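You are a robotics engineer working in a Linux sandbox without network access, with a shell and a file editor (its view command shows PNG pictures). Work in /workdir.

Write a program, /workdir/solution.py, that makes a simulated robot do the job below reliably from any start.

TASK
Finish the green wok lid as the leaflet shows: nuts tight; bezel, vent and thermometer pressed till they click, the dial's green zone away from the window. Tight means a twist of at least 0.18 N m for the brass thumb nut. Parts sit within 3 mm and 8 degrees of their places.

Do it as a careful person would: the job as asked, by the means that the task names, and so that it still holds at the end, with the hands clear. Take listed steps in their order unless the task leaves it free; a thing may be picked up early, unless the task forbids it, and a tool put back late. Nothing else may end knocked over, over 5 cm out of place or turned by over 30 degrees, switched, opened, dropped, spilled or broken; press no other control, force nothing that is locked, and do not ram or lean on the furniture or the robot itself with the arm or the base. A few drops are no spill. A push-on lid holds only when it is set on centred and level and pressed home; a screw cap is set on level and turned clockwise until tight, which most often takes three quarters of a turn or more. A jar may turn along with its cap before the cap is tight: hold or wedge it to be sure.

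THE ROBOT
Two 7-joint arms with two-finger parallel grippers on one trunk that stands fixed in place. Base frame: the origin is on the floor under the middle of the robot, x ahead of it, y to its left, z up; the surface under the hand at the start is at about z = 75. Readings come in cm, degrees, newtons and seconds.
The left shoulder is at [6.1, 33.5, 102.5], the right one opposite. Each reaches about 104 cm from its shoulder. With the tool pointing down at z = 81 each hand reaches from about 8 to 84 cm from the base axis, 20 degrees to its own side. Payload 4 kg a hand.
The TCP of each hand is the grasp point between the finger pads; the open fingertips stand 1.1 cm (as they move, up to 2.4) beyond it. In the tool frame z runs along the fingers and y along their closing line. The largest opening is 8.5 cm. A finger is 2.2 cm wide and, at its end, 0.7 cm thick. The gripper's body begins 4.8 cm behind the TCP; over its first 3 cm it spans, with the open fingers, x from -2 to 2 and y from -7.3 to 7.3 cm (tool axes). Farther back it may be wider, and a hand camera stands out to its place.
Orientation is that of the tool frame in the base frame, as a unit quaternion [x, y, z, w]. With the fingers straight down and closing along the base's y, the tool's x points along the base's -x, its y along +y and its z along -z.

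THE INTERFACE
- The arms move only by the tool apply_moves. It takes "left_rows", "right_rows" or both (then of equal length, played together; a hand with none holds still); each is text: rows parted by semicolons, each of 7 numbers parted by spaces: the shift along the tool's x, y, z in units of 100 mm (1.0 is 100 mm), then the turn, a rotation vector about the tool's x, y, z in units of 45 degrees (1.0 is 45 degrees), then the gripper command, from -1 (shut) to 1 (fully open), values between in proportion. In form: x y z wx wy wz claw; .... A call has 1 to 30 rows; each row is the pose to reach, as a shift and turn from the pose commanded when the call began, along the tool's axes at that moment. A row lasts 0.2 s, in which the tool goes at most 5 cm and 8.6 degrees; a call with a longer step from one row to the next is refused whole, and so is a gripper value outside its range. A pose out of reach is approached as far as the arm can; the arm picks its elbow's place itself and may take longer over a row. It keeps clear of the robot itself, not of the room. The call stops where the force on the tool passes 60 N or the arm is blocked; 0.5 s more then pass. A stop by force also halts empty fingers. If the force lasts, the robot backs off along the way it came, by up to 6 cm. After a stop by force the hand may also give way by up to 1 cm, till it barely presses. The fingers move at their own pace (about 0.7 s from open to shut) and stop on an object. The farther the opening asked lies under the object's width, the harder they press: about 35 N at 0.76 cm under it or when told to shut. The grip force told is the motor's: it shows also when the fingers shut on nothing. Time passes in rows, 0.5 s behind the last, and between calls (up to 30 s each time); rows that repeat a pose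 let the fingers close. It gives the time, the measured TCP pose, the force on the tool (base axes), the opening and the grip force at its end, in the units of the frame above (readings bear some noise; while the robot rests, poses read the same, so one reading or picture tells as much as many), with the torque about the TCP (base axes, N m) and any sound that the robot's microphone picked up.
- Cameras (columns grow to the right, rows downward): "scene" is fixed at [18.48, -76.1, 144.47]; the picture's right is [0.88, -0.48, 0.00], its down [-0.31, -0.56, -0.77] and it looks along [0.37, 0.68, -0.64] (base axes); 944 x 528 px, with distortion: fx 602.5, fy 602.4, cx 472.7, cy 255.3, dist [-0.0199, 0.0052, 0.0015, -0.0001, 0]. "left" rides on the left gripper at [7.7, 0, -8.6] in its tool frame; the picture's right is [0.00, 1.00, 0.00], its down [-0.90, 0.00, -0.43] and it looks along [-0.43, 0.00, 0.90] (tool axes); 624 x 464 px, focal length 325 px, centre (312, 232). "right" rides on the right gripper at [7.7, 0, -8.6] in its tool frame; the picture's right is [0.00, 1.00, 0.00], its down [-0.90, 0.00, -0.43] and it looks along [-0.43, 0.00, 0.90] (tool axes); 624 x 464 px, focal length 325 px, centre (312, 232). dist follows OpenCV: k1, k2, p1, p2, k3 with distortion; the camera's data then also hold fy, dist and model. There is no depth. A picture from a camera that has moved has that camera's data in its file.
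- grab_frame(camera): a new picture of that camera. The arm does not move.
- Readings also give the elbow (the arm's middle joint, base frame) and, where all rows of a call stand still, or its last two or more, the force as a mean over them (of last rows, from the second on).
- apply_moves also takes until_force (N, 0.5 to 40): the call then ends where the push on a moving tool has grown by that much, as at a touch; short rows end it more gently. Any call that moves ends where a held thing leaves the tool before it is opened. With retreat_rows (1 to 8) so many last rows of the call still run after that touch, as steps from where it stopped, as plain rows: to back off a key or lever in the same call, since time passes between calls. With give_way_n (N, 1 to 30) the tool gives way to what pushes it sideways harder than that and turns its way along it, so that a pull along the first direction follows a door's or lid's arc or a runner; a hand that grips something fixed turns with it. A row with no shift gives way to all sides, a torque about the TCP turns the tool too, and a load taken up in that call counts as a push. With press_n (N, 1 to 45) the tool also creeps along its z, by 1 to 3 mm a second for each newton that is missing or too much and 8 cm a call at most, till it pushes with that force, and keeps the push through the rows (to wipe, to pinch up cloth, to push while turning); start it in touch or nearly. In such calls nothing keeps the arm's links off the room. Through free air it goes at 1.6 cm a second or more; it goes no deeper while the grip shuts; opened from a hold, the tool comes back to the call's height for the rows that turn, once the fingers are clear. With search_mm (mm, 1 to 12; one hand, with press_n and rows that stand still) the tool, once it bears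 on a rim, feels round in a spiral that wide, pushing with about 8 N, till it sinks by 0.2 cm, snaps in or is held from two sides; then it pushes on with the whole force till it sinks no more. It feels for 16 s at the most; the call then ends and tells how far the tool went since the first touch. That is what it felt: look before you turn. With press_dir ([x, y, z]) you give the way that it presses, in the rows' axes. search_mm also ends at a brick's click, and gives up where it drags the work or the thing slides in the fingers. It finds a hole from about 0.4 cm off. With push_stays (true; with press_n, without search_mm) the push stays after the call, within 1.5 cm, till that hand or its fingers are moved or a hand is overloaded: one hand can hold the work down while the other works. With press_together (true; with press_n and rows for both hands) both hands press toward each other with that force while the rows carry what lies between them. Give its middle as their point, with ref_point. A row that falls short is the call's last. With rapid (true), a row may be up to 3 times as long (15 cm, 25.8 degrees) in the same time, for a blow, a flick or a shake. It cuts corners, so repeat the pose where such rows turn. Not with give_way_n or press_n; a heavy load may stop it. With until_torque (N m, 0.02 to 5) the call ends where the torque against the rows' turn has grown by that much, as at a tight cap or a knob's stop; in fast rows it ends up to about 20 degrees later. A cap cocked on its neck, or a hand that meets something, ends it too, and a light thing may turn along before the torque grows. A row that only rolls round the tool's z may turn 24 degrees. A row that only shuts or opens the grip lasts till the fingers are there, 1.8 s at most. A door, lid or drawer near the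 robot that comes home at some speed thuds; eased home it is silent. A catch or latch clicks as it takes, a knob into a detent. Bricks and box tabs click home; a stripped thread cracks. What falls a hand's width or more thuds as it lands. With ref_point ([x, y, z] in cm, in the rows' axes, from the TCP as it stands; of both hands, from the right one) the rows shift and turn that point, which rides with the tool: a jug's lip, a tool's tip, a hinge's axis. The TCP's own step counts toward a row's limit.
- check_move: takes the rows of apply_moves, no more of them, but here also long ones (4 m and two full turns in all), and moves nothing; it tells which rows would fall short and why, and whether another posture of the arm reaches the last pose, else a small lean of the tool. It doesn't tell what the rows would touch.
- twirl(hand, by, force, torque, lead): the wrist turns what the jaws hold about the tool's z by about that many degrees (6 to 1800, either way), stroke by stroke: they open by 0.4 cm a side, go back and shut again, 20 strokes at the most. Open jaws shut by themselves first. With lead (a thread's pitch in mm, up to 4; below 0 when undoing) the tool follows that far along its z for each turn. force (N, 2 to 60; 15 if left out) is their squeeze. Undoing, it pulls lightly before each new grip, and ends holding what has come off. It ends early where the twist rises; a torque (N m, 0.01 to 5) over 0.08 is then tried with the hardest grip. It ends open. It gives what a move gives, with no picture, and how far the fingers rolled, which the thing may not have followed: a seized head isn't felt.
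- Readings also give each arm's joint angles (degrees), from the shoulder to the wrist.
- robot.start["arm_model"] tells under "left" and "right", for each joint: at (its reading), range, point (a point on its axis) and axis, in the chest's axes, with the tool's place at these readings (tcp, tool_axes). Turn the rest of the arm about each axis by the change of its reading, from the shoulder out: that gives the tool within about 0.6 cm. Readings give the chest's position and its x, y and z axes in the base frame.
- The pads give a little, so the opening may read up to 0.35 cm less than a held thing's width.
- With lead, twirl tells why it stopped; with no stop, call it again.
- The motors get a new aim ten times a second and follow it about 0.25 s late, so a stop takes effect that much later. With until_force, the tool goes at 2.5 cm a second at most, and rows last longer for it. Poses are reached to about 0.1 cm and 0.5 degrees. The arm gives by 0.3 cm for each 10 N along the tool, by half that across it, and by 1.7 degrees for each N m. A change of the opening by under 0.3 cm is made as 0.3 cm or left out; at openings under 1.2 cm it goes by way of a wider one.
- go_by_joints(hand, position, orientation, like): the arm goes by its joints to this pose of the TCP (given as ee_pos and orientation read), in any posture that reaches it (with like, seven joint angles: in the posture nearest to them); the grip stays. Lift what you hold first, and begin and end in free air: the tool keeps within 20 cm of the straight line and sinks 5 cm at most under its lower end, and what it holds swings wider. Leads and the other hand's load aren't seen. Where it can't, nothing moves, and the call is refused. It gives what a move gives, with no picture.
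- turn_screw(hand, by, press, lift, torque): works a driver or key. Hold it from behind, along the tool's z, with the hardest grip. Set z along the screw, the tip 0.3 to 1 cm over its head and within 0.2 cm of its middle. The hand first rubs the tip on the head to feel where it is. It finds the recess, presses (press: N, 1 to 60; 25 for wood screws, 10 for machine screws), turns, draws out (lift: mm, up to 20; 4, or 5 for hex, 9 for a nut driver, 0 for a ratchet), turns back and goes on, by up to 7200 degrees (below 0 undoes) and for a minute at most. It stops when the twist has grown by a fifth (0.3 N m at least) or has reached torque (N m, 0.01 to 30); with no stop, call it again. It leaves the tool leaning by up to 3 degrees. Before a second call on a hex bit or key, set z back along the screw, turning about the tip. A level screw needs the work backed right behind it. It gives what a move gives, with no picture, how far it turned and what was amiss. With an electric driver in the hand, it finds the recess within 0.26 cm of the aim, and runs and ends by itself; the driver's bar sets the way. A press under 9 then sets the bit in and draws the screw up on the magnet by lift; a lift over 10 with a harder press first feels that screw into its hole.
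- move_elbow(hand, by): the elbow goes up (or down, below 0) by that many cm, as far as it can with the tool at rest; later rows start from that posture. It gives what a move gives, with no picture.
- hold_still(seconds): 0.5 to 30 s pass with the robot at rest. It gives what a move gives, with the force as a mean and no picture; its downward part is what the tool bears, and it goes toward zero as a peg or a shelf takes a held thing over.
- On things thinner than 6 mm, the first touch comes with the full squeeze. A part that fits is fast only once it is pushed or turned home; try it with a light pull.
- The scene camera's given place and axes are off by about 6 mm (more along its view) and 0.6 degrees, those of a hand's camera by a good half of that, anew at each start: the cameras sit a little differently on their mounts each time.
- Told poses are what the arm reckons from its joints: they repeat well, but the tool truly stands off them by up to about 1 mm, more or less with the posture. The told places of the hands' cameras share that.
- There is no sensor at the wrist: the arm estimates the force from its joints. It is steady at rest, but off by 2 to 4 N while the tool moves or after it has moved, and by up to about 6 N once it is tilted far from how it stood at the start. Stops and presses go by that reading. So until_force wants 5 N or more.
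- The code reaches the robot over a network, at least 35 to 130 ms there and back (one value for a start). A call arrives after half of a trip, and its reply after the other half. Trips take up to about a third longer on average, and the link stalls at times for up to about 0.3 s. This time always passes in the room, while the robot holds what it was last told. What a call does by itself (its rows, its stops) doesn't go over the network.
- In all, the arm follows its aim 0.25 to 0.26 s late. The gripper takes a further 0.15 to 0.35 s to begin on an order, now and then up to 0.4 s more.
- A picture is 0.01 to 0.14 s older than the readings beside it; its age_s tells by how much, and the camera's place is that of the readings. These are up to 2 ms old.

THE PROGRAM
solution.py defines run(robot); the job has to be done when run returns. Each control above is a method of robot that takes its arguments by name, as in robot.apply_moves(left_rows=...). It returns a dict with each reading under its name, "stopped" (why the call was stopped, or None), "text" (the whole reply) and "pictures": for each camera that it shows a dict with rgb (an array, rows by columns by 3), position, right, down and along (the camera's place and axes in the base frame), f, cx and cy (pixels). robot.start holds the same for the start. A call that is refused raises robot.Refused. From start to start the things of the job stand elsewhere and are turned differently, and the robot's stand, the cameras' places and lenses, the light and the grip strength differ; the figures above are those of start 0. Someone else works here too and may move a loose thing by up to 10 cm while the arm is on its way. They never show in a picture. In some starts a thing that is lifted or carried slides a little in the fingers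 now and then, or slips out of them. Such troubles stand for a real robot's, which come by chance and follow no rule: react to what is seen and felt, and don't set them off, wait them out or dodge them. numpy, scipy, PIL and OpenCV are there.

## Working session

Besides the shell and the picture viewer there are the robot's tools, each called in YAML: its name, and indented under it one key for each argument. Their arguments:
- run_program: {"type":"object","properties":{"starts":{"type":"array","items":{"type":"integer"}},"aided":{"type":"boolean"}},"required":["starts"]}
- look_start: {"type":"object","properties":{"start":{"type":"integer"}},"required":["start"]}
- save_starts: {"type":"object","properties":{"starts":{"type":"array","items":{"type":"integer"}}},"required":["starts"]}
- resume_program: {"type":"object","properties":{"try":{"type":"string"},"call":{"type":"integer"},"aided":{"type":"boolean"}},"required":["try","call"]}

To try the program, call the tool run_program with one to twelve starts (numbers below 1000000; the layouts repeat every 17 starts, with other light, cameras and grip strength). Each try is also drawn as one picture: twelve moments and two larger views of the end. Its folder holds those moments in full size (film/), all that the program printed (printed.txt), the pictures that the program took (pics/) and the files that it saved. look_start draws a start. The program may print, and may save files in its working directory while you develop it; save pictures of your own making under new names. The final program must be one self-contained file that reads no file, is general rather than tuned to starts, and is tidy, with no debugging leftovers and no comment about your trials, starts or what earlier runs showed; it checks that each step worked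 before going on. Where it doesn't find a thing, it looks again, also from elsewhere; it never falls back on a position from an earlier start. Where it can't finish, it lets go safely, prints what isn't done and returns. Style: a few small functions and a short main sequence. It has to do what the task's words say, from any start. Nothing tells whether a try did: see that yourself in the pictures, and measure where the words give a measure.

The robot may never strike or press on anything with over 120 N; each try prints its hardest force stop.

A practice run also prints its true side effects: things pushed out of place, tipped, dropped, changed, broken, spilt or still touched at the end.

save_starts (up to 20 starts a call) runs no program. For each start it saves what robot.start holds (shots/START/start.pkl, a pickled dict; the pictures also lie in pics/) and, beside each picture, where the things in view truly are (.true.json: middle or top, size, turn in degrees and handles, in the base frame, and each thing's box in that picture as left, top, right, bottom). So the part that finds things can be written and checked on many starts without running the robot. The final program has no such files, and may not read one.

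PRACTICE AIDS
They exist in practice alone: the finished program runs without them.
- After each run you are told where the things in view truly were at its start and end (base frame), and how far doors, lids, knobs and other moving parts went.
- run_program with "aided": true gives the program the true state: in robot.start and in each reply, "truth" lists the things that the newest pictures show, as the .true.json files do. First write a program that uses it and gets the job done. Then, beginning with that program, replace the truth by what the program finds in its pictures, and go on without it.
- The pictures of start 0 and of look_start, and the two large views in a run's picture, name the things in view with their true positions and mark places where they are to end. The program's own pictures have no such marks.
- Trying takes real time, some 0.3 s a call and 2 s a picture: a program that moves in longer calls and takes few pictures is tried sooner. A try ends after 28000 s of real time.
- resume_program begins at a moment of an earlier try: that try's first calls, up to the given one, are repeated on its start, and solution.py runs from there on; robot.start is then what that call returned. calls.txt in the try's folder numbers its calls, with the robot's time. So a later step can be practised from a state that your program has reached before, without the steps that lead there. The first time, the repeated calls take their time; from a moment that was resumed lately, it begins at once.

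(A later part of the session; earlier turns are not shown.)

run_program:
  starts: [37,36,40,42,46,47,50,54,35,34,43,38]
  aided: true

```text
start 37: the program ran to its end; ended at 1126 s after 355 calls; force stops 0; side effects: none; picture: runs/015_start37/film.png
truly, at the start (base frame, cm): green wok lid middle [69.6, -7.7, 80.5], turned -89.0 degrees; orange window seal middle [63.1, 23.3, 77.0], turned -90.0 degrees; window pane middle [70.9, 23.3, 77.0], turned -90.0 degrees; heat shield middle [80.8, -31.5, 76.3], turned -90.0 degrees; beech lid bar middle [75.2, -35.0, 75.8], turned -83.0 degrees; white heat washer middle [50.5, -2.1, 75.4], turned -153.0 degrees; black lid post middle [49.5, -17.5, 76.4], turned -24.0 degrees; white heat washer middle [62.4, -36.6, 75.4], turned -2.0 degrees; black lid post middle [48.6, -25.4, 76.4], turned -51.0 degrees; window bezel middle [61.4, 31.6, 75.6], turned -110.0 degrees; black vent grommet middle [79.3, 31.1, 75.7], turned 37.0 degrees; red steam valve middle [72.8, 15.9, 76.8], turned -76.0 degrees; lid thermometer middle [43.3, 3.4, 76.8], turned -150.0 degrees; brass thumb nut middle [63.4, -49.4, 75.7], turned 170.0 degrees; brass thumb nut middle [69.1, -29.5, 75.7], turned 28.0 degrees
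truly, at the end (base frame, cm): green wok lid middle [68.0, -6.9, 80.5], turned -91.0 degrees; window pane middle [62.5, -6.9, 80.2], turned -120.0 degrees; heat shield middle [68.1, -6.8, 80.4], turned -91.0 degrees; black lid post middle [67.9, -12.0, 82.0], turned -14.0 degrees; black lid post middle [68.1, -1.7, 82.0], turned -26.0 degrees; window bezel middle [62.4, -6.7, 80.2], turned -126.0 degrees; black vent grommet middle [73.9, -3.0, 79.7], turned 14.0 degrees; red steam valve middle [73.9, -3.0, 80.6], turned -88.0 degrees; lid thermometer middle [73.5, -10.6, 78.9], turned -92.0 degrees; brass thumb nut middle [68.1, -1.7, 85.6], turned -176.0 degrees; eye nut middle [61.3, 51.2, 77.0], turned -90.0 degrees; eye nut middle [61.3, 58.0, 77.0], turned -90.0 degrees; eye nut middle [61.3, 44.4, 77.0], turned -90.0 degrees; black grip end middle [68.3, 51.2, 76.5], turned -90.0 degrees; beech grip end middle [68.3, 58.0, 76.5], turned -90.0 degrees; green grip end middle [68.3, 44.4, 76.5], turned -90.0 degrees
grommet: the grommet is not on its place
washer: the washer has left the fingers

start 36: the program ran to its end; ended at 1052 s after 437 calls; force stops 1, the hardest at 60 N; side effects: none; picture: runs/015_start36/film.png
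truly, at the start (base frame, cm): green wok lid middle [67.2, 2.7, 80.5], turned -85.0 degrees; orange window seal middle [58.1, 33.3, 77.0], turned -90.0 degrees; window pane middle [65.7, 33.7, 77.0], turned -94.0 degrees; heat shield middle [75.8, -21.5, 76.3], turned -90.0 degrees; beech lid bar middle [64.7, -17.3, 75.8], turned -1.0 degrees; white heat washer middle [61.7, -30.9, 75.4], turned -173.0 degrees; black lid post middle [51.9, -34.5, 76.4], turned 35.0 degrees; white heat washer middle [74.8, -36.9, 75.4], turned 40.0 degrees; black lid post middle [59.4, -37.7, 76.4], turned -51.0 degrees; window bezel middle [77.2, 24.0, 76.2], turned 93.0 degrees; black vent grommet middle [47.4, 1.3, 75.7], turned -5.0 degrees; red steam valve middle [59.8, 42.6, 76.0], turned 88.0 degrees; lid thermometer middle [62.4, 26.9, 77.6], turned -167.0 degrees; brass thumb nut middle [81.7, -29.3, 75.7], turned 92.0 degrees; brass thumb nut middle [42.6, -23.8, 75.7], turned 68.0 degrees
truly, at the end (base frame, cm): green wok lid middle [67.1, 3.2, 80.5], turned -87.0 degrees; window pane middle [61.5, 2.9, 80.2], turned -123.0 degrees; heat shield middle [67.1, 3.1, 80.4], turned -87.0 degrees; beech lid bar middle [67.1, 3.3, 84.2], turned 93.0 degrees; black lid post middle [67.4, -2.0, 82.0], turned 62.0 degrees; black lid post middle [66.8, 8.3, 82.0], turned -29.0 degrees; window bezel middle [61.5, 2.9, 80.2], turned 65.0 degrees; black vent grommet middle [72.7, 7.5, 79.7], turned 0.0 degrees; red steam valve middle [72.7, 7.5, 80.6], turned 61.0 degrees; lid thermometer middle [72.9, -0.1, 78.9], turned -88.0 degrees; brass thumb nut middle [66.8, 8.4, 85.6], turned 92.0 degrees; brass thumb nut middle [47.7, -9.7, 76.2], turned 110.0 degrees; eye nut middle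 [56.3, 68.0, 77.0], turned -90.0 degrees; green grip end middle [63.3, 54.4, 76.5], turned -90.0 degrees; black grip end middle [63.3, 61.2, 76.5], turned -90.0 degrees; beech grip end middle [63.3, 68.0, 76.5], turned -90.0 degrees
bar: the bar has left the fingers
bar: the bar has left the fingers
nut: the nut has left the fingers
nut: the nut cannot be taken
nut: the nut cannot be taken
nut: the nut cannot be taken
nut: the nut cannot be taken
Not done: nut

start 40: the program ran to its end; ended at 964 s after 296 calls; force stops 0; side effects: none; picture: runs/015_start40/film.png
truly, at the start (base frame, cm): green wok lid middle [50.7, 1.8, 80.5], turned -174.0 degrees; orange window seal middle [58.1, 33.3, 77.0], turned -90.0 degrees; window pane middle [66.3, 32.7, 77.0], turned -89.0 degrees; heat shield middle [75.8, -21.5, 76.3], turned -90.0 degrees; beech lid bar middle [78.0, -34.3, 75.8], turned 167.0 degrees; white heat washer middle [53.0, -23.0, 75.4], turned -7.0 degrees; black lid post middle [76.9, 14.0, 76.4], turned -155.0 degrees; white heat washer middle [84.4, -24.5, 75.4], turned -151.0 degrees; black lid post middle [75.8, -11.1, 76.4], turned 153.0 degrees; window bezel middle [75.1, 30.3, 76.4], turned 1.0 degrees; black vent grommet middle [64.8, 43.4, 75.7], turned -125.0 degrees; red steam valve middle [77.5, 3.8, 76.0], turned -55.0 degrees; lid thermometer middle [74.6, 42.3, 76.8], turned -13.0 degrees; brass thumb nut middle [68.1, -19.8, 75.7], turned -71.0 degrees; brass thumb nut middle [60.1, -19.6, 75.7], turned -34.0 degrees; eye nut middle [56.3, 54.4, 77.0], turned -90.0 degrees
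truly, at the end (base frame, cm): green wok lid middle [50.3, 2.6, 80.5], turned -174.0 degrees; window pane middle [49.8, 8.0, 80.2], turned -94.0 degrees; heat shield middle [50.4, 2.5, 80.4], turned 6.0 degrees; beech lid bar middle [50.2, 2.6, 84.2], turned -174.0 degrees; black lid post middle [45.2, 2.0, 82.0], turned -180.0 degrees; black lid post middle [55.5, 3.1, 82.0], turned 179.0 degrees; window bezel middle [49.8, 8.1, 80.2], turned -23.0 degrees; black vent grommet middle [54.9, -2.8, 79.7], turned -170.0 degrees; red steam valve middle [54.9, -2.8, 80.6], turned -81.0 degrees; lid thermometer middle [47.3, -3.4, 78.9], turned -175.0 degrees; brass thumb nut middle [55.5, 3.1, 85.6], turned -90.0 degrees; brass thumb nut middle [45.1, 2.1, 85.6], turned -38.0 degrees; eye nut middle [56.3, 54.4, 77.0], turned -90.0 degrees; eye nut middle [56.3, 61.2, 77.0], turned -90.0 degrees; eye nut middle [56.3, 68.0, 77.0], turned -90.0 degrees; green grip end middle [63.3, 54.4, 76.5], turned -90.0 degrees

start 42: the program ran to its end; ended at 1063 s after 345 calls; force stops 0; side effects: none; picture: runs/015_start42/film.png
truly, at the start (base frame, cm): green wok lid middle [60.3, -11.0, 80.5], turned -90.0 degrees; orange window seal middle [53.8, 18.1, 77.0], turned -96.0 degrees; window pane middle [60.9, 17.9, 77.0], turned -85.0 degrees; heat shield middle [70.8, -36.5, 76.3], turned -90.0 degrees; beech lid bar middle [59.2, -50.5, 75.8], turned 16.0 degrees; white heat washer middle [58.8, -37.6, 75.4], turned -40.0 degrees; black lid post middle [65.0, -36.3, 76.4], turned 94.0 degrees; white heat washer middle [75.6, -30.0, 75.4], turned 166.0 degrees; black lid post middle [36.5, -37.1, 76.4], turned 157.0 degrees; window bezel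 middle [65.7, 30.1, 75.6], turned -94.0 degrees; black vent grommet middle [66.8, 17.9, 76.5], turned 108.0 degrees; red steam valve middle [52.8, 5.7, 76.0], turned -26.0 degrees; lid thermometer middle [85.0, 15.3, 76.8], turned -128.0 degrees; brass thumb nut middle [37.8, -14.2, 75.7], turned 40.0 degrees; brass thumb nut middle [46.4, -40.4, 75.7], turned -45.0 degrees; eye nut middle [51.3, 39.4, 77.0], turned -90.0 degrees
truly, at the end (base frame, cm): green wok lid middle [61.1, -11.5, 80.5], turned -92.0 degrees; window pane middle [55.5, -11.3, 80.2], turned -117.0 degrees; heat shield middle [61.1, -11.5, 80.4], turned -91.0 degrees; beech lid bar middle [61.0, -11.5, 84.2], turned 88.0 degrees; black lid post middle [60.9, -16.6, 82.0], turned 111.0 degrees; black lid post middle [61.2, -6.3, 82.0], turned -170.0 degrees; window bezel middle [55.5, -11.3, 80.2], turned -139.0 degrees; black vent grommet middle [67.0, -7.6, 79.7], turned 88.0 degrees; red steam valve middle [67.0, -7.6, 80.6], turned -50.0 degrees; lid thermometer middle [66.6, -15.2, 78.9], turned -91.0 degrees; brass thumb nut middle [61.2, -6.3, 85.6], turned 97.0 degrees; brass thumb nut middle [60.9, -16.7, 85.6], turned -47.0 degrees; green long grip middle [65.8, 39.4, 78.1], turned -90.0 degrees
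valve: the valve is not on its place
nut: the nut has left the fingers

start 46: the program ran to its end; ended at 1057 s after 313 calls; force stops 0; side effects: none; picture: runs/015_start46/film.png
truly, at the start (base frame, cm): green wok lid middle [64.2, 5.0, 80.5], turned -2.0 degrees; orange window seal middle [58.1, 33.3, 77.0], turned -90.0 degrees; window pane middle [65.8, 33.4, 77.0], turned -85.0 degrees; heat shield middle [75.8, -21.5, 76.3], turned -90.0 degrees; beech lid bar middle [65.5, -18.0, 75.8], turned -99.0 degrees; white heat washer middle [57.1, -25.8, 75.4], turned -80.0 degrees; black lid post middle [53.6, -37.5, 76.4], turned 125.0 degrees; white heat washer middle [86.4, -18.1, 75.4], turned 159.0 degrees; black lid post middle [51.3, -31.6, 76.4], turned -86.0 degrees; window bezel middle [52.6, 43.4, 75.6], turned 17.0 degrees; black vent grommet middle [50.2, 28.6, 75.7], turned 104.0 degrees; red steam valve middle [68.1, 42.2, 76.0], turned 98.0 degrees; lid thermometer middle [62.2, 26.2, 77.6], turned 144.0 degrees; brass thumb nut middle [57.6, -14.8, 75.7], turned 165.0 degrees; brass thumb nut middle [73.5, -34.4, 75.7], turned -170.0 degrees
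truly, at the end (base frame, cm): green wok lid middle [64.1, 4.7, 80.5], turned 1.0 degrees; window pane middle [64.2, -0.9, 80.2], turned -115.0 degrees; heat shield middle [64.2, 4.6, 80.4], turned -179.0 degrees; beech lid bar middle [64.1, 4.7, 84.2], turned 180.0 degrees; black lid post middle [59.0, 4.6, 82.0], turned -173.0 degrees; black lid post middle [69.3, 4.8, 82.0], turned -54.0 degrees; window bezel middle [64.2, -0.9, 80.2], turned -14.0 degrees; black vent grommet middle [60.1, 10.4, 79.7], turned 82.0 degrees; red steam valve middle [60.1, 10.4, 80.6], turned 68.0 degrees; lid thermometer middle [67.7, 10.3, 78.9], turned 1.0 degrees; brass thumb nut middle [69.3, 4.8, 85.6], turned 162.0 degrees; brass thumb nut middle [59.0, 4.6, 85.6], turned -156.0 degrees; eye nut middle [56.3, 54.4, 77.0], turned -90.0 degrees; eye nut middle [56.3, 61.2, 77.0], turned -90.0 degrees; eye nut middle [56.3, 68.0, 77.0], turned -90.0 degrees; green grip end middle [63.3, 54.4, 76.5], turned -90.0 degrees
seal: the fingers did not get the seal

start 47: the program ran to its end; ended at 1037 s after 325 calls; force stops 0; side effects: none; picture: runs/015_start47/film.png
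truly, at the start (base frame, cm): green wok lid middle [60.3, -6.0, 80.5], turned -90.0 degrees; orange window seal middle [53.1, 23.3, 77.0], turned -90.0 degrees; window pane middle [60.9, 23.3, 77.0], turned -90.0 degrees; heat shield middle [70.8, -31.5, 76.3], turned -90.0 degrees; beech lid bar middle [62.0, -34.9, 75.8], turned -107.0 degrees; white heat washer middle [52.2, -33.3, 75.4], turned -151.0 degrees; black lid post middle [38.8, -4.1, 76.4], turned -93.0 degrees; white heat washer middle [76.7, -24.1, 75.4], turned 136.0 degrees; black lid post middle [54.1, -45.6, 76.4], turned 175.0 degrees; window bezel middle [46.9, 14.7, 76.1], turned -103.0 degrees; black vent grommet middle [58.7, 10.5, 76.1], turned 174.0 degrees; red steam valve middle [58.4, 17.8, 76.8], turned -136.0 degrees; lid thermometer middle [38.2, 14.6, 76.8], turned -64.0 degrees; brass thumb nut middle [41.7, -23.5, 75.7], turned 179.0 degrees; brass thumb nut middle [55.1, -26.5, 75.7], turned -124.0 degrees; eye nut middle [51.3, 44.4, 77.0], turned -90.0 degrees
truly, at the end (base frame, cm): green wok lid middle [60.6, -5.3, 80.5], turned -93.0 degrees; window pane middle [55.1, -5.1, 80.2], turned -112.0 degrees; heat shield middle [60.6, -5.3, 80.4], turned -93.0 degrees; beech lid bar middle [60.6, -5.3, 84.2], turned -93.0 degrees; black lid post middle [60.9, -0.1, 82.0], turned -160.0 degrees; window bezel middle [55.0, -5.0, 80.2], turned -116.0 degrees; brass thumb nut middle [60.9, -0.1, 85.6], turned -137.0 degrees; eye nut middle [51.3, 51.2, 77.0], turned -90.0 degrees; eye nut middle [51.3, 58.0, 77.0], turned -90.0 degrees; eye nut middle [51.3, 44.4, 77.0], turned -90.0 degrees; black grip end middle [58.3, 51.2, 76.5], turned -90.0 degrees; beech grip end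 middle [58.3, 58.0, 76.5], turned -90.0 degrees; green grip end middle [58.3, 44.4, 76.5], turned -90.0 degrees; beech long grip middle [65.8, 51.2, 78.1], turned -90.0 degrees; black long grip middle [65.8, 58.0, 78.1], turned -90.0 degrees; green long grip middle [65.8, 44.4, 78.1], turned -90.0 degrees
nut: the nut has left the fingers

start 50: the program ran to its end; ended at 1011 s after 326 calls; force stops 0; side effects: none; picture: runs/015_start50/film.png
truly, at the start (base frame, cm): green wok lid middle [60.6, -1.3, 80.5], turned -95.0 degrees; orange window seal middle [53.1, 28.3, 77.0], turned -90.0 degrees; window pane middle [60.6, 28.9, 77.0], turned -94.0 degrees; heat shield middle [70.8, -26.5, 76.3], turned -90.0 degrees; beech lid bar middle [62.1, -26.5, 75.8], turned -81.0 degrees; white heat washer middle [37.1, -25.5, 75.4], turned -112.0 degrees; black lid post middle [49.8, -37.6, 76.4], turned 127.0 degrees; white heat washer middle [53.0, -25.0, 75.4], turned -142.0 degrees; black lid post middle [61.9, -40.9, 76.4], turned -89.0 degrees; window bezel middle [40.8, 31.1, 75.6], turned 15.0 degrees; black vent grommet middle [58.3, 19.0, 76.5], turned 142.0 degrees; red steam valve middle [60.5, 37.1, 76.0], turned -180.0 degrees; lid thermometer middle [83.6, 18.7, 76.8], turned -114.0 degrees; brass thumb nut middle [75.9, -22.1, 75.7], turned -131.0 degrees; brass thumb nut middle [40.3, -2.8, 75.7], turned 119.0 degrees
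truly, at the end (base frame, cm): green wok lid middle [60.5, -1.2, 80.5], turned -93.0 degrees; window pane middle [55.0, -1.0, 80.2], turned -128.0 degrees; heat shield middle [60.6, -1.2, 80.4], turned -93.0 degrees; beech lid bar middle [60.5, -1.2, 84.2], turned -93.0 degrees; black lid post middle [60.3, -6.4, 82.0], turned 144.0 degrees; black lid post middle [60.8, 3.9, 82.0], turned -62.0 degrees; window bezel middle [54.9, -0.9, 80.2], turned -5.0 degrees; black vent grommet middle [66.5, 2.4, 79.7], turned 64.0 degrees; red steam valve middle [66.5, 2.4, 80.6], turned 158.0 degrees; lid thermometer middle [65.9, -5.1, 78.9], turned -93.0 degrees; brass thumb nut middle [60.8, 4.0, 85.6], turned 107.0 degrees; green grip end middle [58.3, 49.4, 76.5], turned -90.0 degrees; green long grip middle [65.8, 49.4, 78.1], turned -90.0 degrees
grommet: the grommet is not where it was

start 54: the program ran to its end; ended at 986 s after 312 calls; force stops 0; side effects: none; picture: runs/015_start54/film.png
truly, at the start (base frame, cm): green wok lid middle [69.6, -7.7, 80.5], turned -89.0 degrees; orange window seal middle [63.1, 23.3, 77.0], turned -90.0 degrees; window pane middle [70.9, 23.3, 77.0], turned -90.0 degrees; heat shield middle [80.8, -31.5, 76.3], turned -90.0 degrees; beech lid bar middle [75.2, -35.0, 75.8], turned -83.0 degrees; white heat washer middle [50.5, -2.1, 75.4], turned -153.0 degrees; black lid post middle [49.5, -17.5, 76.4], turned -24.0 degrees; white heat washer middle [62.4, -36.6, 75.4], turned -2.0 degrees; black lid post middle [48.6, -25.4, 76.4], turned -51.0 degrees; window bezel middle [61.4, 31.6, 75.6], turned -110.0 degrees; black vent grommet middle [79.3, 31.1, 75.7], turned 37.0 degrees; red steam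 valve middle [72.8, 15.9, 76.8], turned -76.0 degrees; lid thermometer middle [43.3, 3.4, 76.8], turned -150.0 degrees; brass thumb nut middle [63.4, -49.4, 75.7], turned 170.0 degrees; brass thumb nut middle [69.1, -29.5, 75.7], turned 28.0 degrees; eye nut middle [61.3, 44.4, 77.0], turned -90.0 degrees
truly, at the end (base frame, cm): green wok lid middle [67.1, -7.2, 80.5], turned -92.0 degrees; window pane middle [61.6, -7.1, 80.2], turned -121.0 degrees; heat shield middle [67.1, -7.2, 80.4], turned -92.0 degrees; beech lid bar middle [67.0, -7.2, 84.2], turned -92.0 degrees; black lid post middle [67.3, -2.1, 82.0], turned -8.0 degrees; black lid post middle [66.9, -12.4, 82.0], turned -32.0 degrees; window bezel middle [61.5, -7.0, 80.2], turned -131.0 degrees; black vent grommet middle [73.1, -3.4, 79.7], turned 14.0 degrees; red steam valve middle [73.1, -3.4, 80.6], turned -89.0 degrees; lid thermometer middle [72.6, -11.0, 78.9], turned -92.0 degrees; brass thumb nut middle [66.9, -12.4, 85.6], turned 14.0 degrees; eye nut middle [61.3, 51.2, 77.0], turned -90.0 degrees; eye nut middle [61.3, 58.0, 77.0], turned -90.0 degrees; eye nut middle [61.3, 44.4, 77.0], turned -90.0 degrees; black grip end middle [68.3, 51.2, 76.5], turned -90.0 degrees; beech grip end middle [68.3, 58.0, 76.5], turned -90.0 degrees

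start 35: the program ran to its end; ended at 1128 s after 365 calls; force stops 0; side effects: none; picture: runs/015_start35/film.png
truly, at the start (base frame, cm): green wok lid middle [60.4, -10.0, 80.5], turned -89.0 degrees; orange window seal middle [53.4, 17.9, 77.0], turned -91.0 degrees; window pane middle [60.2, 18.4, 77.0], turned -96.0 degrees; heat shield middle [70.8, -36.5, 76.3], turned -90.0 degrees; beech lid bar middle [61.7, -33.9, 75.8], turned -81.0 degrees; white heat washer middle [86.3, -39.9, 75.4], turned 138.0 degrees; black lid post middle [46.1, -42.8, 76.4], turned -68.0 degrees; white heat washer middle [41.4, -24.1, 75.4], turned 15.0 degrees; black lid post middle [55.1, -42.7, 76.4], turned -56.0 degrees; window bezel middle [85.2, 13.5, 75.6], turned -19.0 degrees; black vent grommet middle [51.8, 11.4, 76.5], turned -84.0 degrees; red steam valve middle [66.9, 14.8, 76.8], turned 87.0 degrees; lid thermometer middle [41.9, 24.3, 76.8], turned -144.0 degrees; brass thumb nut middle [51.1, -31.0, 75.7], turned 172.0 degrees; brass thumb nut middle [71.9, -47.9, 75.7], turned 104.0 degrees; eye nut middle [51.3, 39.4, 77.0], turned -90.0 degrees
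truly, at the end (base frame, cm): green wok lid middle [60.6, -9.5, 80.5], turned -90.0 degrees; window pane middle [54.8, -9.6, 80.2], turned -122.0 degrees; heat shield middle [60.6, -9.6, 80.4], turned -90.0 degrees; beech lid bar middle [60.6, -9.5, 84.2], turned -90.0 degrees; black lid post middle [60.6, -14.7, 82.0], turned -30.0 degrees; black lid post middle [60.6, -4.3, 82.0], turned -71.0 degrees; window bezel middle [55.0, -9.5, 80.2], turned -54.0 degrees; black vent grommet middle [66.4, -5.5, 79.6], turned -102.0 degrees; red steam valve middle [66.4, -5.5, 80.6], turned 127.0 degrees; lid thermometer middle [66.2, -13.2, 78.9], turned -88.0 degrees; brass thumb nut middle [60.5, -14.7, 85.6], turned 161.0 degrees; brass thumb nut middle [60.6, -4.3, 85.6], turned 109.0 degrees; eye nut middle [51.3, 53.0, 77.0], turned -90.0 degrees; eye nut middle [51.3, 46.2, 77.0], turned -90.0 degrees; beech grip end middle [58.3, 53.0, 76.5], turned -90.0 degrees; eye nut middle [51.3, 39.4, 77.0], turned -90.0 degrees
bezel: the fingers did not get the bezel
washer: the washer has left the fingers
post: the post has left the fingers

start 34: the program ran to its end; ended at 1454 s after 493 calls; force stops 0; side effects: none; picture: runs/015_start34/film.png
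truly, at the start (base frame, cm): green wok lid middle [67.8, -6.0, 80.5], turned -88.0 degrees; orange window seal middle [57.8, 23.8, 77.0], turned -87.0 degrees; window pane middle [65.9, 23.3, 77.0], turned -90.0 degrees; heat shield middle [75.8, -31.5, 76.3], turned -90.0 degrees; beech lid bar middle [62.8, -36.2, 75.8], turned 125.0 degrees; white heat washer middle [52.8, -27.4, 75.4], turned 1.0 degrees; black lid post middle [42.7, -25.4, 76.4], turned 10.0 degrees; white heat washer middle [49.8, -3.5, 75.4], turned -142.0 degrees; black lid post middle [47.7, -43.6, 76.4], turned 78.0 degrees; window bezel middle [63.9, 33.5, 75.6], turned 136.0 degrees; black vent grommet middle [86.7, 28.9, 75.7], turned 127.0 degrees; red steam valve middle [60.6, 7.8, 76.0], turned 119.0 degrees; lid thermometer middle [45.1, 8.2, 76.8], turned -43.0 degrees; brass thumb nut middle [53.6, -39.9, 75.7], turned 85.0 degrees; brass thumb nut middle [70.3, -24.7, 75.7], turned 132.0 degrees; eye nut middle [56.3, 44.4, 77.0], turned -90.0 degrees
truly, at the end (base frame, cm): green wok lid middle [67.4, -6.4, 80.5], turned -89.0 degrees; heat shield middle [67.4, -6.3, 80.4], turned -88.0 degrees; beech lid bar middle [67.4, -6.4, 84.2], turned 91.0 degrees; black lid post middle [67.5, -11.5, 82.0], turned 110.0 degrees; black vent grommet middle [73.1, -2.2, 79.7], turned 99.0 degrees; red steam valve middle [73.1, -2.2, 80.6], turned -139.0 degrees; lid thermometer middle [73.1, -9.8, 78.9], turned -90.0 degrees; brass thumb nut middle [67.5, -11.6, 85.6], turned 90.0 degrees; eye nut middle [56.3, 51.2, 77.0], turned -90.0 degrees; eye nut middle [56.3, 58.0, 77.0], turned -90.0 degrees; eye nut middle [56.3, 44.4, 77.0], turned -90.0 degrees; black grip end middle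 [63.3, 51.2, 76.5], turned -90.0 degrees; beech grip end middle [63.3, 58.0, 76.5], turned -90.0 degrees; green grip end middle [63.3, 44.4, 76.5], turned -90.0 degrees; beech long grip middle [70.8, 51.2, 78.1], turned -90.0 degrees; black long grip middle [70.8, 58.0, 78.1], turned -90.0 degrees
valve: the valve has left the fingers
valve: the left arm did not get through: it fell short
bar: the bar has left the fingers
bar: the bar is not where it seemed to be
bar: the bar is not where it seemed to be
nut: the nut is not to be seen

start 43: the program ran to its end; ended at 1007 s after 324 calls; force stops 0; side effects: none; picture: runs/015_start43/film.png
truly, at the start (base frame, cm): green wok lid middle [62.3, -6.2, 80.5], turned -94.0 degrees; orange window seal middle [53.1, 23.3, 77.0], turned -90.0 degrees; window pane middle [60.9, 23.3, 77.0], turned -90.0 degrees; heat shield middle [70.8, -31.5, 76.3], turned -90.0 degrees; beech lid bar middle [63.8, -30.5, 75.8], turned -106.0 degrees; white heat washer middle [54.4, -42.1, 75.4], turned 39.0 degrees; black lid post middle [41.5, -1.8, 76.4], turned -133.0 degrees; white heat washer middle [52.8, -26.4, 75.4], turned -10.0 degrees; black lid post middle [36.6, -13.1, 76.4], turned 112.0 degrees; window bezel middle [74.3, 22.9, 76.1], turned -69.0 degrees; black vent grommet middle [45.5, 12.3, 75.7], turned -155.0 degrees; red steam valve middle [55.6, 29.7, 76.0], turned 135.0 degrees; lid thermometer middle [73.9, 13.7, 76.8], turned -57.0 degrees; brass thumb nut middle [47.2, -28.2, 75.7], turned 57.0 degrees; brass thumb nut middle [59.3, -43.8, 75.7], turned -72.0 degrees; eye nut middle [51.3, 44.4, 77.0], turned -90.0 degrees
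truly, at the end (base frame, cm): green wok lid middle [62.2, -6.1, 80.5], turned -92.0 degrees; window pane middle [56.6, -5.9, 80.2], turned -112.0 degrees; heat shield middle [62.3, -6.1, 80.4], turned -92.0 degrees; beech lid bar middle [62.3, -6.1, 84.2], turned -92.0 degrees; black lid post middle [62.0, -11.2, 82.0], turned -136.0 degrees; black lid post middle [62.5, -0.9, 82.0], turned 130.0 degrees; window bezel middle [56.6, -5.9, 80.2], turned -93.0 degrees; black vent grommet middle [68.2, -2.3, 79.7], turned 178.0 degrees; red steam valve middle [68.2, -2.3, 80.6], turned 74.0 degrees; lid thermometer middle [67.7, -9.9, 78.9], turned -92.0 degrees; brass thumb nut middle [62.5, -0.9, 85.6], turned -55.0 degrees; eye nut middle [51.3, 51.2, 77.0], turned -90.0 degrees; eye nut middle [51.3, 58.0, 77.0], turned -90.0 degrees; eye nut middle [51.3, 44.4, 77.0], turned -90.0 degrees; black grip end middle [58.3, 51.2, 76.5], turned -90.0 degrees; beech grip end middle [58.3, 58.0, 76.5], turned -90.0 degrees
shield: the shield has left the fingers

start 38: the program ran to its end; ended at 1058 s after 329 calls; force stops 0; side effects: none; picture: runs/015_start38/film.png
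truly, at the start (base frame, cm): green wok lid middle [66.2, 1.5, 80.5], turned -84.0 degrees; orange window seal middle [58.8, 28.6, 77.0], turned -92.0 degrees; window pane middle [66.1, 28.4, 77.0], turned -96.0 degrees; heat shield middle [75.8, -26.5, 76.3], turned -90.0 degrees; beech lid bar middle [73.2, -39.1, 75.8], turned 156.0 degrees; white heat washer middle [67.5, -17.2, 75.4], turned 138.0 degrees; black lid post middle [43.5, -5.8, 76.4], turned -14.0 degrees; white heat washer middle [51.4, -20.8, 75.4], turned -126.0 degrees; black lid post middle [60.2, -22.2, 76.4], turned 50.0 degrees; window bezel middle [76.4, 24.7, 76.4], turned -94.0 degrees; black vent grommet middle [65.7, 36.4, 75.7], turned 120.0 degrees; red steam valve middle [58.0, 34.0, 76.0], turned -85.0 degrees; lid thermometer middle [83.1, 33.0, 76.8], turned -65.0 degrees; brass thumb nut middle [51.1, -41.4, 75.7], turned 142.0 degrees; brass thumb nut middle [54.0, -34.6, 75.7], turned 37.0 degrees
truly, at the end (base frame, cm): green wok lid middle [65.9, 1.6, 80.5], turned -82.0 degrees; window pane middle [60.3, 0.8, 80.2], turned -118.0 degrees; heat shield middle [65.9, 1.5, 80.4], turned -82.0 degrees; beech lid bar middle [65.9, 1.6, 84.2], turned -83.0 degrees; black lid post middle [65.2, 6.8, 82.0], turned -6.0 degrees; black lid post middle [66.6, -3.6, 82.0], turned 77.0 degrees; window bezel middle [60.4, 0.8, 80.2], turned -116.0 degrees; black vent grommet middle [71.1, 6.3, 79.7], turned -12.0 degrees; red steam valve middle [71.1, 6.3, 80.6], turned -47.0 degrees; lid thermometer middle [71.9, -1.2, 79.0], turned -82.0 degrees; brass thumb nut middle [66.6, -3.6, 85.6], turned 150.0 degrees; brass thumb nut middle [65.2, 6.8, 85.6], turned 59.0 degrees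; eye nut middle [56.3, 56.2, 77.0], turned -90.0 degrees; eye nut middle [56.3, 49.4, 77.0], turned -90.0 degrees; eye nut middle [56.3, 63.0, 77.0], turned -90.0 degrees; black grip end middle [63.3, 56.2, 76.5], turned -90.0 degrees
shield: the fingers did not get the shield
```

```bash
cd /workdir; cat lg lgx; grep -n "SETBACK\|force\b.*stop\|passed 60\|DONE" runs/015_start36/log.txt | cut -c1-220; ./lgx 015_start36 "60 N\|overload" 14 4 230
```

```text
#!/bin/bash
# lg run_start from to
sed -n "$2,$3p" runs/$1/log.txt | sed -E "s/ q \[[^]]*\]//; s/apply //; s/_rows//; s/(left|right) joints allow a turn about the tool's z of: \[[^]]*\]//; s/ \((left|right) hand\): the force on the tool changed by as much as was asked; the commanded pose now lies on the row's line, as far along as the tool got/ TOUCH/; s/ press_dir=\[[^]]*\]//; s/\[\{'name.*'centre': (\[[^]]*\]).*'yaw': ([^,]*), 'tilt': ([^,]*),.*/ true \1 \2 \3/; s/stops so far.*//; s/ +/ /g" | cut -c1-${4:-260}
#!/bin/bash
# lgx run pattern before after [width]: log round the first match, compact
n=$(grep -n -m${6:-1} -E "$2" runs/$1/log.txt | tail -1 | cut -d: -f1); ./lg $1 $((n-$3>0?n-$3:1)) $((n+$4)) ${5:-170} | sed -E 's/ Tz [-0-9.]+//; s/stopped in row [0-9]+ TOUCH.*/TOUCH/'
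70:DONE seal
101:DONE pane
122:  #68 t132 apply left_rows=4 until_force=7 [61.5   2.45 82.13] F [-1.  1.  0.] Tz -0.03 w5.92/31 q [  8  50 -29  84  23  34  13] | stopped in row 4 (left hand): the force on the tool changed by as much as was asked; 
126:  #70 t154 apply left_rows=30 until_force=33 [61.32  2.44 81.76] F [-2.  0.  2.] Tz 0.02 w5.89/30 q [  8  50 -29  84  22  33  15] | stopped in row 21 (left hand): the force on the tool changed by as much as was asked
136:  #76 t166 apply left_rows=30 until_force=33 [61.6   2.12 83.11] F [-0. -1.  4.] Tz -0.16 w4.22/0 q [ 16  59 -31  57  28  70  41] | stopped in row 25 (left hand): the force on the tool changed by as much as was asked
142:DONE bezel
166:  #94 t192 apply left_rows=10 until_force=7 [72.57 -0.46 83.46] F [-2. -0. -2.] Tz -0.21 w3.90/31 q [ 25  67 -11  33  15  72 -27] | stopped in row 8 (left hand): the force on the tool changed by as much as was asked;
168:  #95 t198 apply left_rows=30 until_force=33 [72.91 -0.51 81.99] F [-1.  0.  1.] Tz 0.03 w3.97/31 q [ 26  67 -11  35  15  68 -28] | stopped in row 27 (left hand): the force on the tool passed its limit at 60 N (the r
178:  #101 t210 apply left_rows=30 until_force=33 [72.8  -0.51 83.39] F [-2.  1.  3.] Tz -0.22 w0.00/21 q [ 30  60  -3  51  18  54 -45] | stopped in row 26 (left hand): the force on the tool changed by as much as was ask
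184:DONE thermometer
191:  #108 t220 apply left_rows=7 until_force=7 [46.96  1.29 78.22] F [-1.  0.  2.] Tz 0.00 w3.39/0 q [ 41  43  -2  98  17  34 -66] |  left joints allow a turn about the tool's z of: [280.0, -180.0] stops so far: 1, the 
206:  #117 t231 apply left_rows=4 until_force=7 [72.19  6.96 82.36] F [-2.  0.  5.] Tz -0.07 w2.40/31 q [ 23  61  -4  48  12  63 -44] |  left joints allow a turn about the tool's z of: [240.0, -150.0] stops so far: 1, th
208:  #118 t236 apply left_rows=30 until_force=33 [72.36  6.93 82.15] F [-5.  1.  4.] Tz -0.12 w2.40/31 q [ 23  61  -4  48  12  63 -44] | stopped in row 27 (left hand): the force on the tool changed by as much as was ask
218:  #124 t248 apply left_rows=30 until_force=33 [72.93  7.14 83.03] F [-2.  0.  2.] Tz -0.19 w0.00/25 q [ 22  62  -4  44  10  67 -42] | stopped in row 26 (left hand): the force on the tool changed by as much as was ask
224:DONE grommet
230:  #130 t258 apply left_rows=7 until_force=7 [59.75 42.64 78.5 ] F [-2. -0. -0.] Tz -0.22 w3.39/0 q [ -3  45   5  93   5  35 -48] |  left joints allow a turn about the tool's z of: [270.0, -180.0] stops so far: 1, the
246:  #140 t270 apply left_rows=5 until_force=7 [72.62  6.98 83.27] F [-1. -1.  6.] Tz 0.05 w2.37/31 q [ 25  62   1  45   9  66 -53] |  left joints allow a turn about the tool's z of: [240.0, -140.0] stops so far: 1, the
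248:  #141 t276 apply left_rows=30 until_force=33 [72.61  7.04 82.99] F [-3. -1.  4.] Tz 0.00 w2.37/31 q [ 25  62   1  45   9  65 -53] | stopped in row 25 (left hand): the force on the tool changed by as much as was aske
255:DONE valve
262:  #149 t292 apply right_rows=7 until_force=7 [ 74.73 -36.81  77.7 ] F [-1. -0.  1.] Tz 0.03 w3.55/0 q [ -9  60 -13  60  14  51  -5] |  right joints allow a turn about the tool's z of: [200.0, -200.0] stops so far: 1,
277:  #158 t307 apply right_rows=24 until_force=7 [66.77  7.7  82.16] F [-0. -1.  6.] Tz 0.01 w2.50/20 q [ 27  63 -20  47  20  60  -8] |  right joints allow a turn about the tool's z of: [190.0, -200.0] stops so far: 1, 
284:DONE washer
291:  #166 t318 apply right_rows=7 until_force=7 [ 61.78 -30.96  77.67] F [-1. -1.  3.] Tz 0.02 w3.58/0 q [-11  53 -25  80  25  52  40] |  right joints allow a turn about the tool's z of: [270.0, -160.0] stops so far: 1,
306:  #175 t329 apply right_rows=24 until_force=7 [67.64 -2.52 88.33] F [ 0. -2.  1.] Tz 0.10 w2.40/19 q [ 20  63 -23  35  20  84  22] | stopped in row 5 (right hand): the force on the tool changed by as much as was aske
316:DONE washer
323:  #185 t363 apply right_rows=7 until_force=7 [ 75.81 -21.9   78.51] F [ 0. -0.  1.] Tz -0.18 w4.42/0 q [ -2  73 -29  33  18  76  79] |  right joints allow a turn about the tool's z of: [270.0, -100.0] stops so far: 1
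337:  #194 t376 apply right_rows=19 until_force=7 [67.14  2.59 83.05] F [-0.  1.  1.] Tz -0.04 w3.39/25 q [ 18  68 -30  37  18  75  61] |  right joints allow a turn about the tool's z of: [250.0, -120.0] stops so far: 1,
344:DONE shield
351:  #202 t388 apply right_rows=7 until_force=7 [ 59.14 -38.08  78.51] F [ 0. -0.  1.] Tz 0.00 w2.94/0 q [-36  51 -32  94   8  35  69] |  right joints allow a turn about the tool's z of: [300.0, -150.0] stops so far: 1,
368:  #213 t405 apply right_rows=21 until_force=7 [66.58  7.73 84.09] F [-0. -0.  5.] Tz -0.13 w1.76/19 q [ 17  65 -32  46  14  62  50] |  right joints allow a turn about the tool's z of: [250.0, -140.0] stops so far: 1,
375:DONE post
381:  #220 t417 apply right_rows=7 until_force=7 [ 51.66 -34.02  78.45] F [-1. -2.  2.] Tz 0.05 w2.88/0 q [  1  42 -16 109  52  40  54] |  right joints allow a turn about the tool's z of: [330.0, -130.0] stops so far: 1,
396:  #229 t431 apply right_rows=21 until_force=7 [67.08 -1.7  84.05] F [-1.  0.  4.] Tz 0.00 w1.79/19 q [ 27  63 -27  49  46  75  81] |  right joints allow a turn about the tool's z of: [290.0, -100.0] stops so far: 1, 
403:DONE post
409:  #236 t443 apply right_rows=7 until_force=7 [ 64.27 -17.27  77.65] F [ 0. -2.  1.] Tz 0.08 w3.81/0 q [ 11  51 -10  83  18  38 -30] |  right joints allow a turn about the tool's z of: [200.0, -240.0] stops so far: 1,
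416:SETBACK bar the bar has left the fingers
444:  #262 t493 apply right_rows=7 until_force=7 [ 64.26 -17.16  77.61] F [ 0. -2.  1.] Tz -0.06 w3.84/0 q [ 11  50 -10  83  17  38 -30] |  right joints allow a turn about the tool's z of: [200.0, -240.0] stops so far: 1
451:SETBACK bar the bar has left the fingers
479:  #288 t544 apply right_rows=7 until_force=7 [ 64.21 -17.06  77.62] F [-0. -0.  0.] Tz -0.06 w3.84/0 q [  9  51 -14  83  22  39 -34] |  right joints allow a turn about the tool's z of: [200.0, -240.0] stops so far: 1
493:  #297 t557 apply right_rows=11 until_force=7 [67.09  2.87 86.03] F [-2.  0.  2.] Tz -0.10 w2.82/25 q [ 17  68 -41  35  29  79  57] |  right joints allow a turn about the tool's z of: [250.0, -120.0] stops so far: 1,
500:DONE bar
507:  #305 t575 apply left_rows=7 until_force=7 [ 42.65 -23.77  77.46] F [-1.  0.  0.] Tz 0.02 w3.46/0 q [ 44  72 -44  45  43  75  66] |  left joints allow a turn about the tool's z of: [110.0, -260.0] stops so far: 1, t
514:SETBACK nut the nut has left the fingers
541:  #331 t627 apply right_rows=7 until_force=7 [ 81.31 -29.26  77.82] F [0. 0. 1.] Tz -0.04 w3.52/0 q [ -1  72 -17  34  18  66  -9] |  right joints allow a turn about the tool's z of: [180.0, -190.0] stops so far: 1, t
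552:  #339 t640 apply right_rows=9 until_force=7 [44.66  9.28 77.84] F [-1. -0.  1.] Tz -0.09 w2.59/31 q [ 34  50 -24  88  31  39 -32] | stopped in row 9 (right hand): the force on the tool changed by as much as was aske
566:  #350 t670 apply left_rows=7 until_force=7 [44.96  9.52 77.87] F [-1. -0.  0.] Tz 0.02 w3.46/0 q [  4  50 -43 103  45  46  50] |  left joints allow a turn about the tool's z of: [140.0, -320.0] stops so far: 1, the 
581:  #359 t680 apply left_rows=6 until_force=7 [66.64  8.33 88.43] F [-1. -1.  1.] Tz -0.05 w2.50/31 q [  9  62 -45  46  40  83  76] | stopped in row 6 (left hand): the force on the tool changed by as much as was asked;
585:  #361 t758 twirl hand=left by=720 force=15 torque=0.22 lead=1.0 [66.75  8.28 87.89] F [ 0. -1. -1.] Tz -0.11 w3.78/0 q [ 14  58 -24  47  22  78  83] |  stops so far: 1, the hardest at 60 N fingers rolled: 720.0 stro
586:  #362 t818 twirl hand=left by=720 force=15 torque=0.22 lead=1.0 [66.74  8.35 87.66] F [-1. -1. -0.] Tz -0.02 w3.78/0 q [ 16  57 -20  48  18  77  84] |  stops so far: 1, the hardest at 60 N fingers rolled: 720.0 stro
587:  #363 t878 twirl hand=left by=720 force=15 torque=0.22 lead=1.0 [66.74  8.36 87.51] F [-0. -0.  0.] Tz -0.03 w3.78/0 q [ 16  57 -18  49  18  76  84] |  stops so far: 1, the hardest at 60 N fingers rolled: 720.0 stro
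588:  #364 t891 twirl hand=left by=720 force=15 torque=0.22 lead=1.0 [66.73  8.36 87.51] F [-0.  0.  0.] Tz 0.02 w3.78/0 q [ 15  57 -23  49  21  76 104] | the twist at the wrist rose to the torque asked for stops so far:
589:  #365 t904 twirl hand=left by=20 force=15 torque=0.28 lead=1.0 [66.71  8.35 87.53] F [-0.  0. -1.] Tz -0.18 w3.78/0 q [ 13  58 -27  49  25  77 126] |  stops so far: 1, the hardest at 60 N fingers rolled: 20.0 stroke
594:DONE nut
600:  #371 t915 apply left_rows=7 until_force=7 [ 40.23 -26.75  77.46] F [ 1. -1. -0.] Tz 0.02 w3.49/0 q [ 29  83 -43  40  -7  71 103] |  left joints allow a turn about the tool's z of: [80.0, -290.0] stops so far: 1, th
611:  #379 t928 apply left_rows=9 until_force=7 [ 46.21 -10.13  77.63] F [-3.  1.  6.] Tz -0.12 w2.59/30 q [62 55 -5 85 54 51 56] |  left joints allow a turn about the tool's z of: [130.0, -310.0] stops so far: 1, the ha
614:SETBACK nut the nut cannot be taken
637:SETBACK nut the nut cannot be taken
659:SETBACK nut the nut cannot be taken
681:SETBACK nut the nut cannot be taken
 #1 t9 go_by hand=left like=[-28, 25, 0, 85, 0, 70, 0] [43.97 53.53 98.05] F [1. 0. 0.] w8.51/0 | 
 #2 t17 go_by hand=right like=[-28, 25, 0, 85, 0, 70, 0] [ 43.79 -53.5 98.1 ] F [-1. -1. -0.] w8.51/0 | 
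 #3 t19 left=8 [ 49.99 37.94 100.89] F [ 0. -1. -2.] w8.51/0 | 
 #4 look left v0
```

View /workdir/runs/015_start36/film.png

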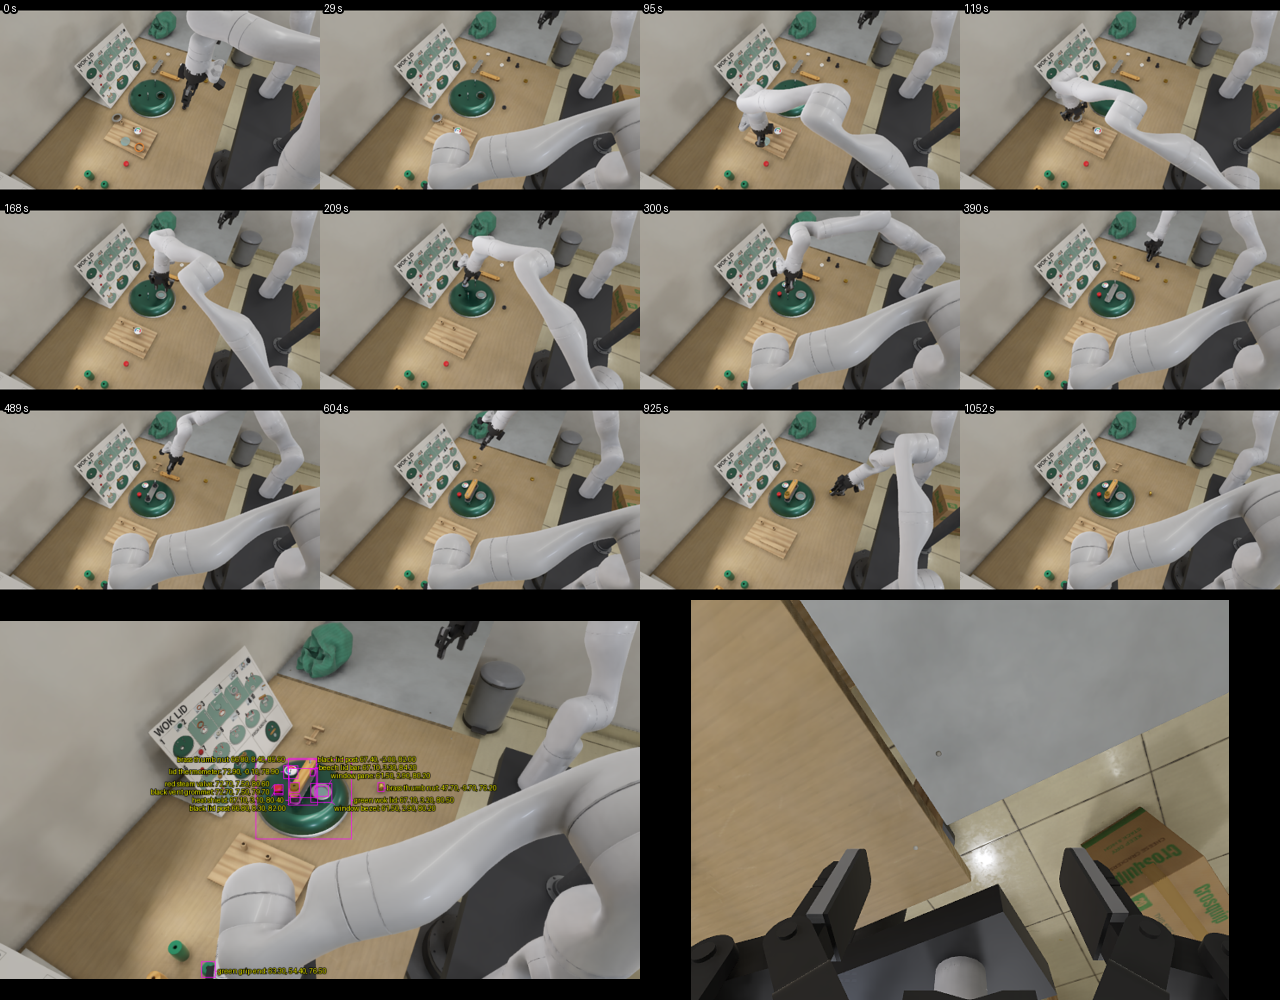

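```bash
cd /workdir && ./lg 015_start36 501 537 200 | grep -v "look\|=[0-9]* \[" ; echo ...; ./lg 015_start36 589 640 260 | grep -v "look\| left=[0-9]* \[\| right=[0-9]* \["; ./lg 015_start36 160 172 330
```

```text
===== fetch nut left cost 0.5 from [ 42.62 -23.77 74.99] ax[-0. 0.] h0.0 held [-0. 0. 2.54] ax[0. 0.] h-140.0 leans 0 0
sighted 1.49 [ 0.06 -0.02 0. ] [ 42.68 -23.79 74.99] ax[-0. -0.] h0.0
held nut met 0.64 best 0 0.00 moved [-0.04 -0.01 -0.04] [-0.01 -0.88 -0. ] w 2.56
route seat cost 0.5 drop 0.00 lean 1
SETBACK nut the nut has left the fingers
survey lid 0.51 [67.01 3.14 74.98] ax[0.02 0.01] h-85.4 board 0.59 [65.29 29.57 75. ] ax[-0.01 -0. ] h0.1
 nut 1.58 [ 81.67 -29.21 74.99] ax[-0. -0.] h-0.0 sure 
 nut 1.45 [ 39.39 -27.55 76.34] ax[-0.01 -0. ] h-0.0 sure 
===== fetch nut right cost 51.9 from [ 81.67 -29.21 74.99] ax[-0. -0.] h-0.0 held [-0.14 0. 2.88] ax[9.95 0. ] h-0.0 leans 10 10
...
 #365 t904 twirl hand=left by=20 force=15 torque=0.28 lead=1.0 [66.71 8.35 87.53] F [-0. 0. -1.] Tz -0.18 w3.78/0 | 
lid met 0.61 [67.12 3.17 74.96] ax[-0.3 0.18] h-87.0
in place? met 0.71 colour 0.70 [-0. 0.03 0.11] ax[ 0.16 -1.24] h-0.0 5 [0.71 0.71 0.22 0.2 0.21]
DONE nut
===== fetch nut left cost 63.2 from [ 39.39 -27.55 76.34] ax[-0.01 -0. ] h-0.0 held [-0.09 -0. 1.72] ax[-43.89 0. ] h-127.5 leans 50 40
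sighted 1.11 [-0.08 0.02 0. ] [ 39.31 -27.53 76.34] ax[-0. -0.] h0.0
 #371 t915 left=7 until_force=7 [ 40.23 -26.75 77.46] F [ 1. -1. -0.] Tz 0.02 w3.49/0 | 
held nut met 0.32 best 0 0.32 moved [ 0.02 -0. 0.05] [-0. -3.67 -0. ] w 2.59
route table cost 3.9 drop 0.08 lean 36
held nut met 0.32 best 0 0.38 moved [-0.05 -0. 0.06] [-0.03 -0.62 -0.03] w 2.59
 #379 t928 left=9 until_force=7 [ 46.21 -10.13 77.63] F [-3. 1. 6.] Tz -0.12 w2.59/30 | 
SETBACK nut the nut cannot be taken
survey lid 0.59 [67.04 3.21 75. ] ax[0.01 0.02] h-87.2 board 0.63 [65.3 29.51 75.01] ax[-0.01 0. ] h0.0
 nut 1.37 [47.07 -9.95 76.24] ax[53.18 21.33] h111.9 sure 
 nut 1.20 [66.9 9.12 86.34] ax[-0. -0.] h-0.0 sure x
SETBACK nut the nut cannot be taken
 #90 t187 left=3 [72.59 -0.46 85.91] F [-1. 0. -1.] Tz -0.12 w3.90/31 | 
 #91 look left v27
held thermometer met 0.77 best 0 0.00 moved [ 0.01 -0.01 -0. ] [0.1 0.16 0.05] w 3.9
lid met 0.69 [67.04 2.66 75.07] ax[ 0.27 -0.28] h-85.4
 #92 t188 left=3 [72.59 -0.36 84.97] F [-1. -0. -1.] Tz -0.04 w3.90/30 | 
 #93 t190 left=3 [72.58 -0.44 84.88] F [-1. 1. -0.] Tz -0.10 w3.90/31 | 
 #94 t192 left=10 until_force=7 [72.57 -0.46 83.46] F [-2. -0. -2.] Tz -0.21 w3.90/31 | stopped in row 8 TOUCH stopped in row 8 (left hand): the force on the tool changed by as much as was asked; the commanded pose now lies on the row's line, as far along as the tool got
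after lower: left 1.34 lateral [-0.03 -0.03]
 #95 t198 left=30 until_force=33 [72.91 -0.51 81.99] F [-1. 0. 1.] Tz 0.03 w3.97/31 | stopped in row 27 (left hand): the force on the tool passed its limit at 60 N (the readings are from after the stop); the commanded pose is now the measured one 
after push: left -0.13 False
 #96 t199 left=1 [72.91 -0.5 81.87] F [-1. -0. -0.] Tz -0.01 w5.06/0 | 
 #97 t200 left=4 [73. -0.51 88.56] F [-1. -1. -1.] Tz -0.07 w5.06/0 | 
 #98 look left v28
```

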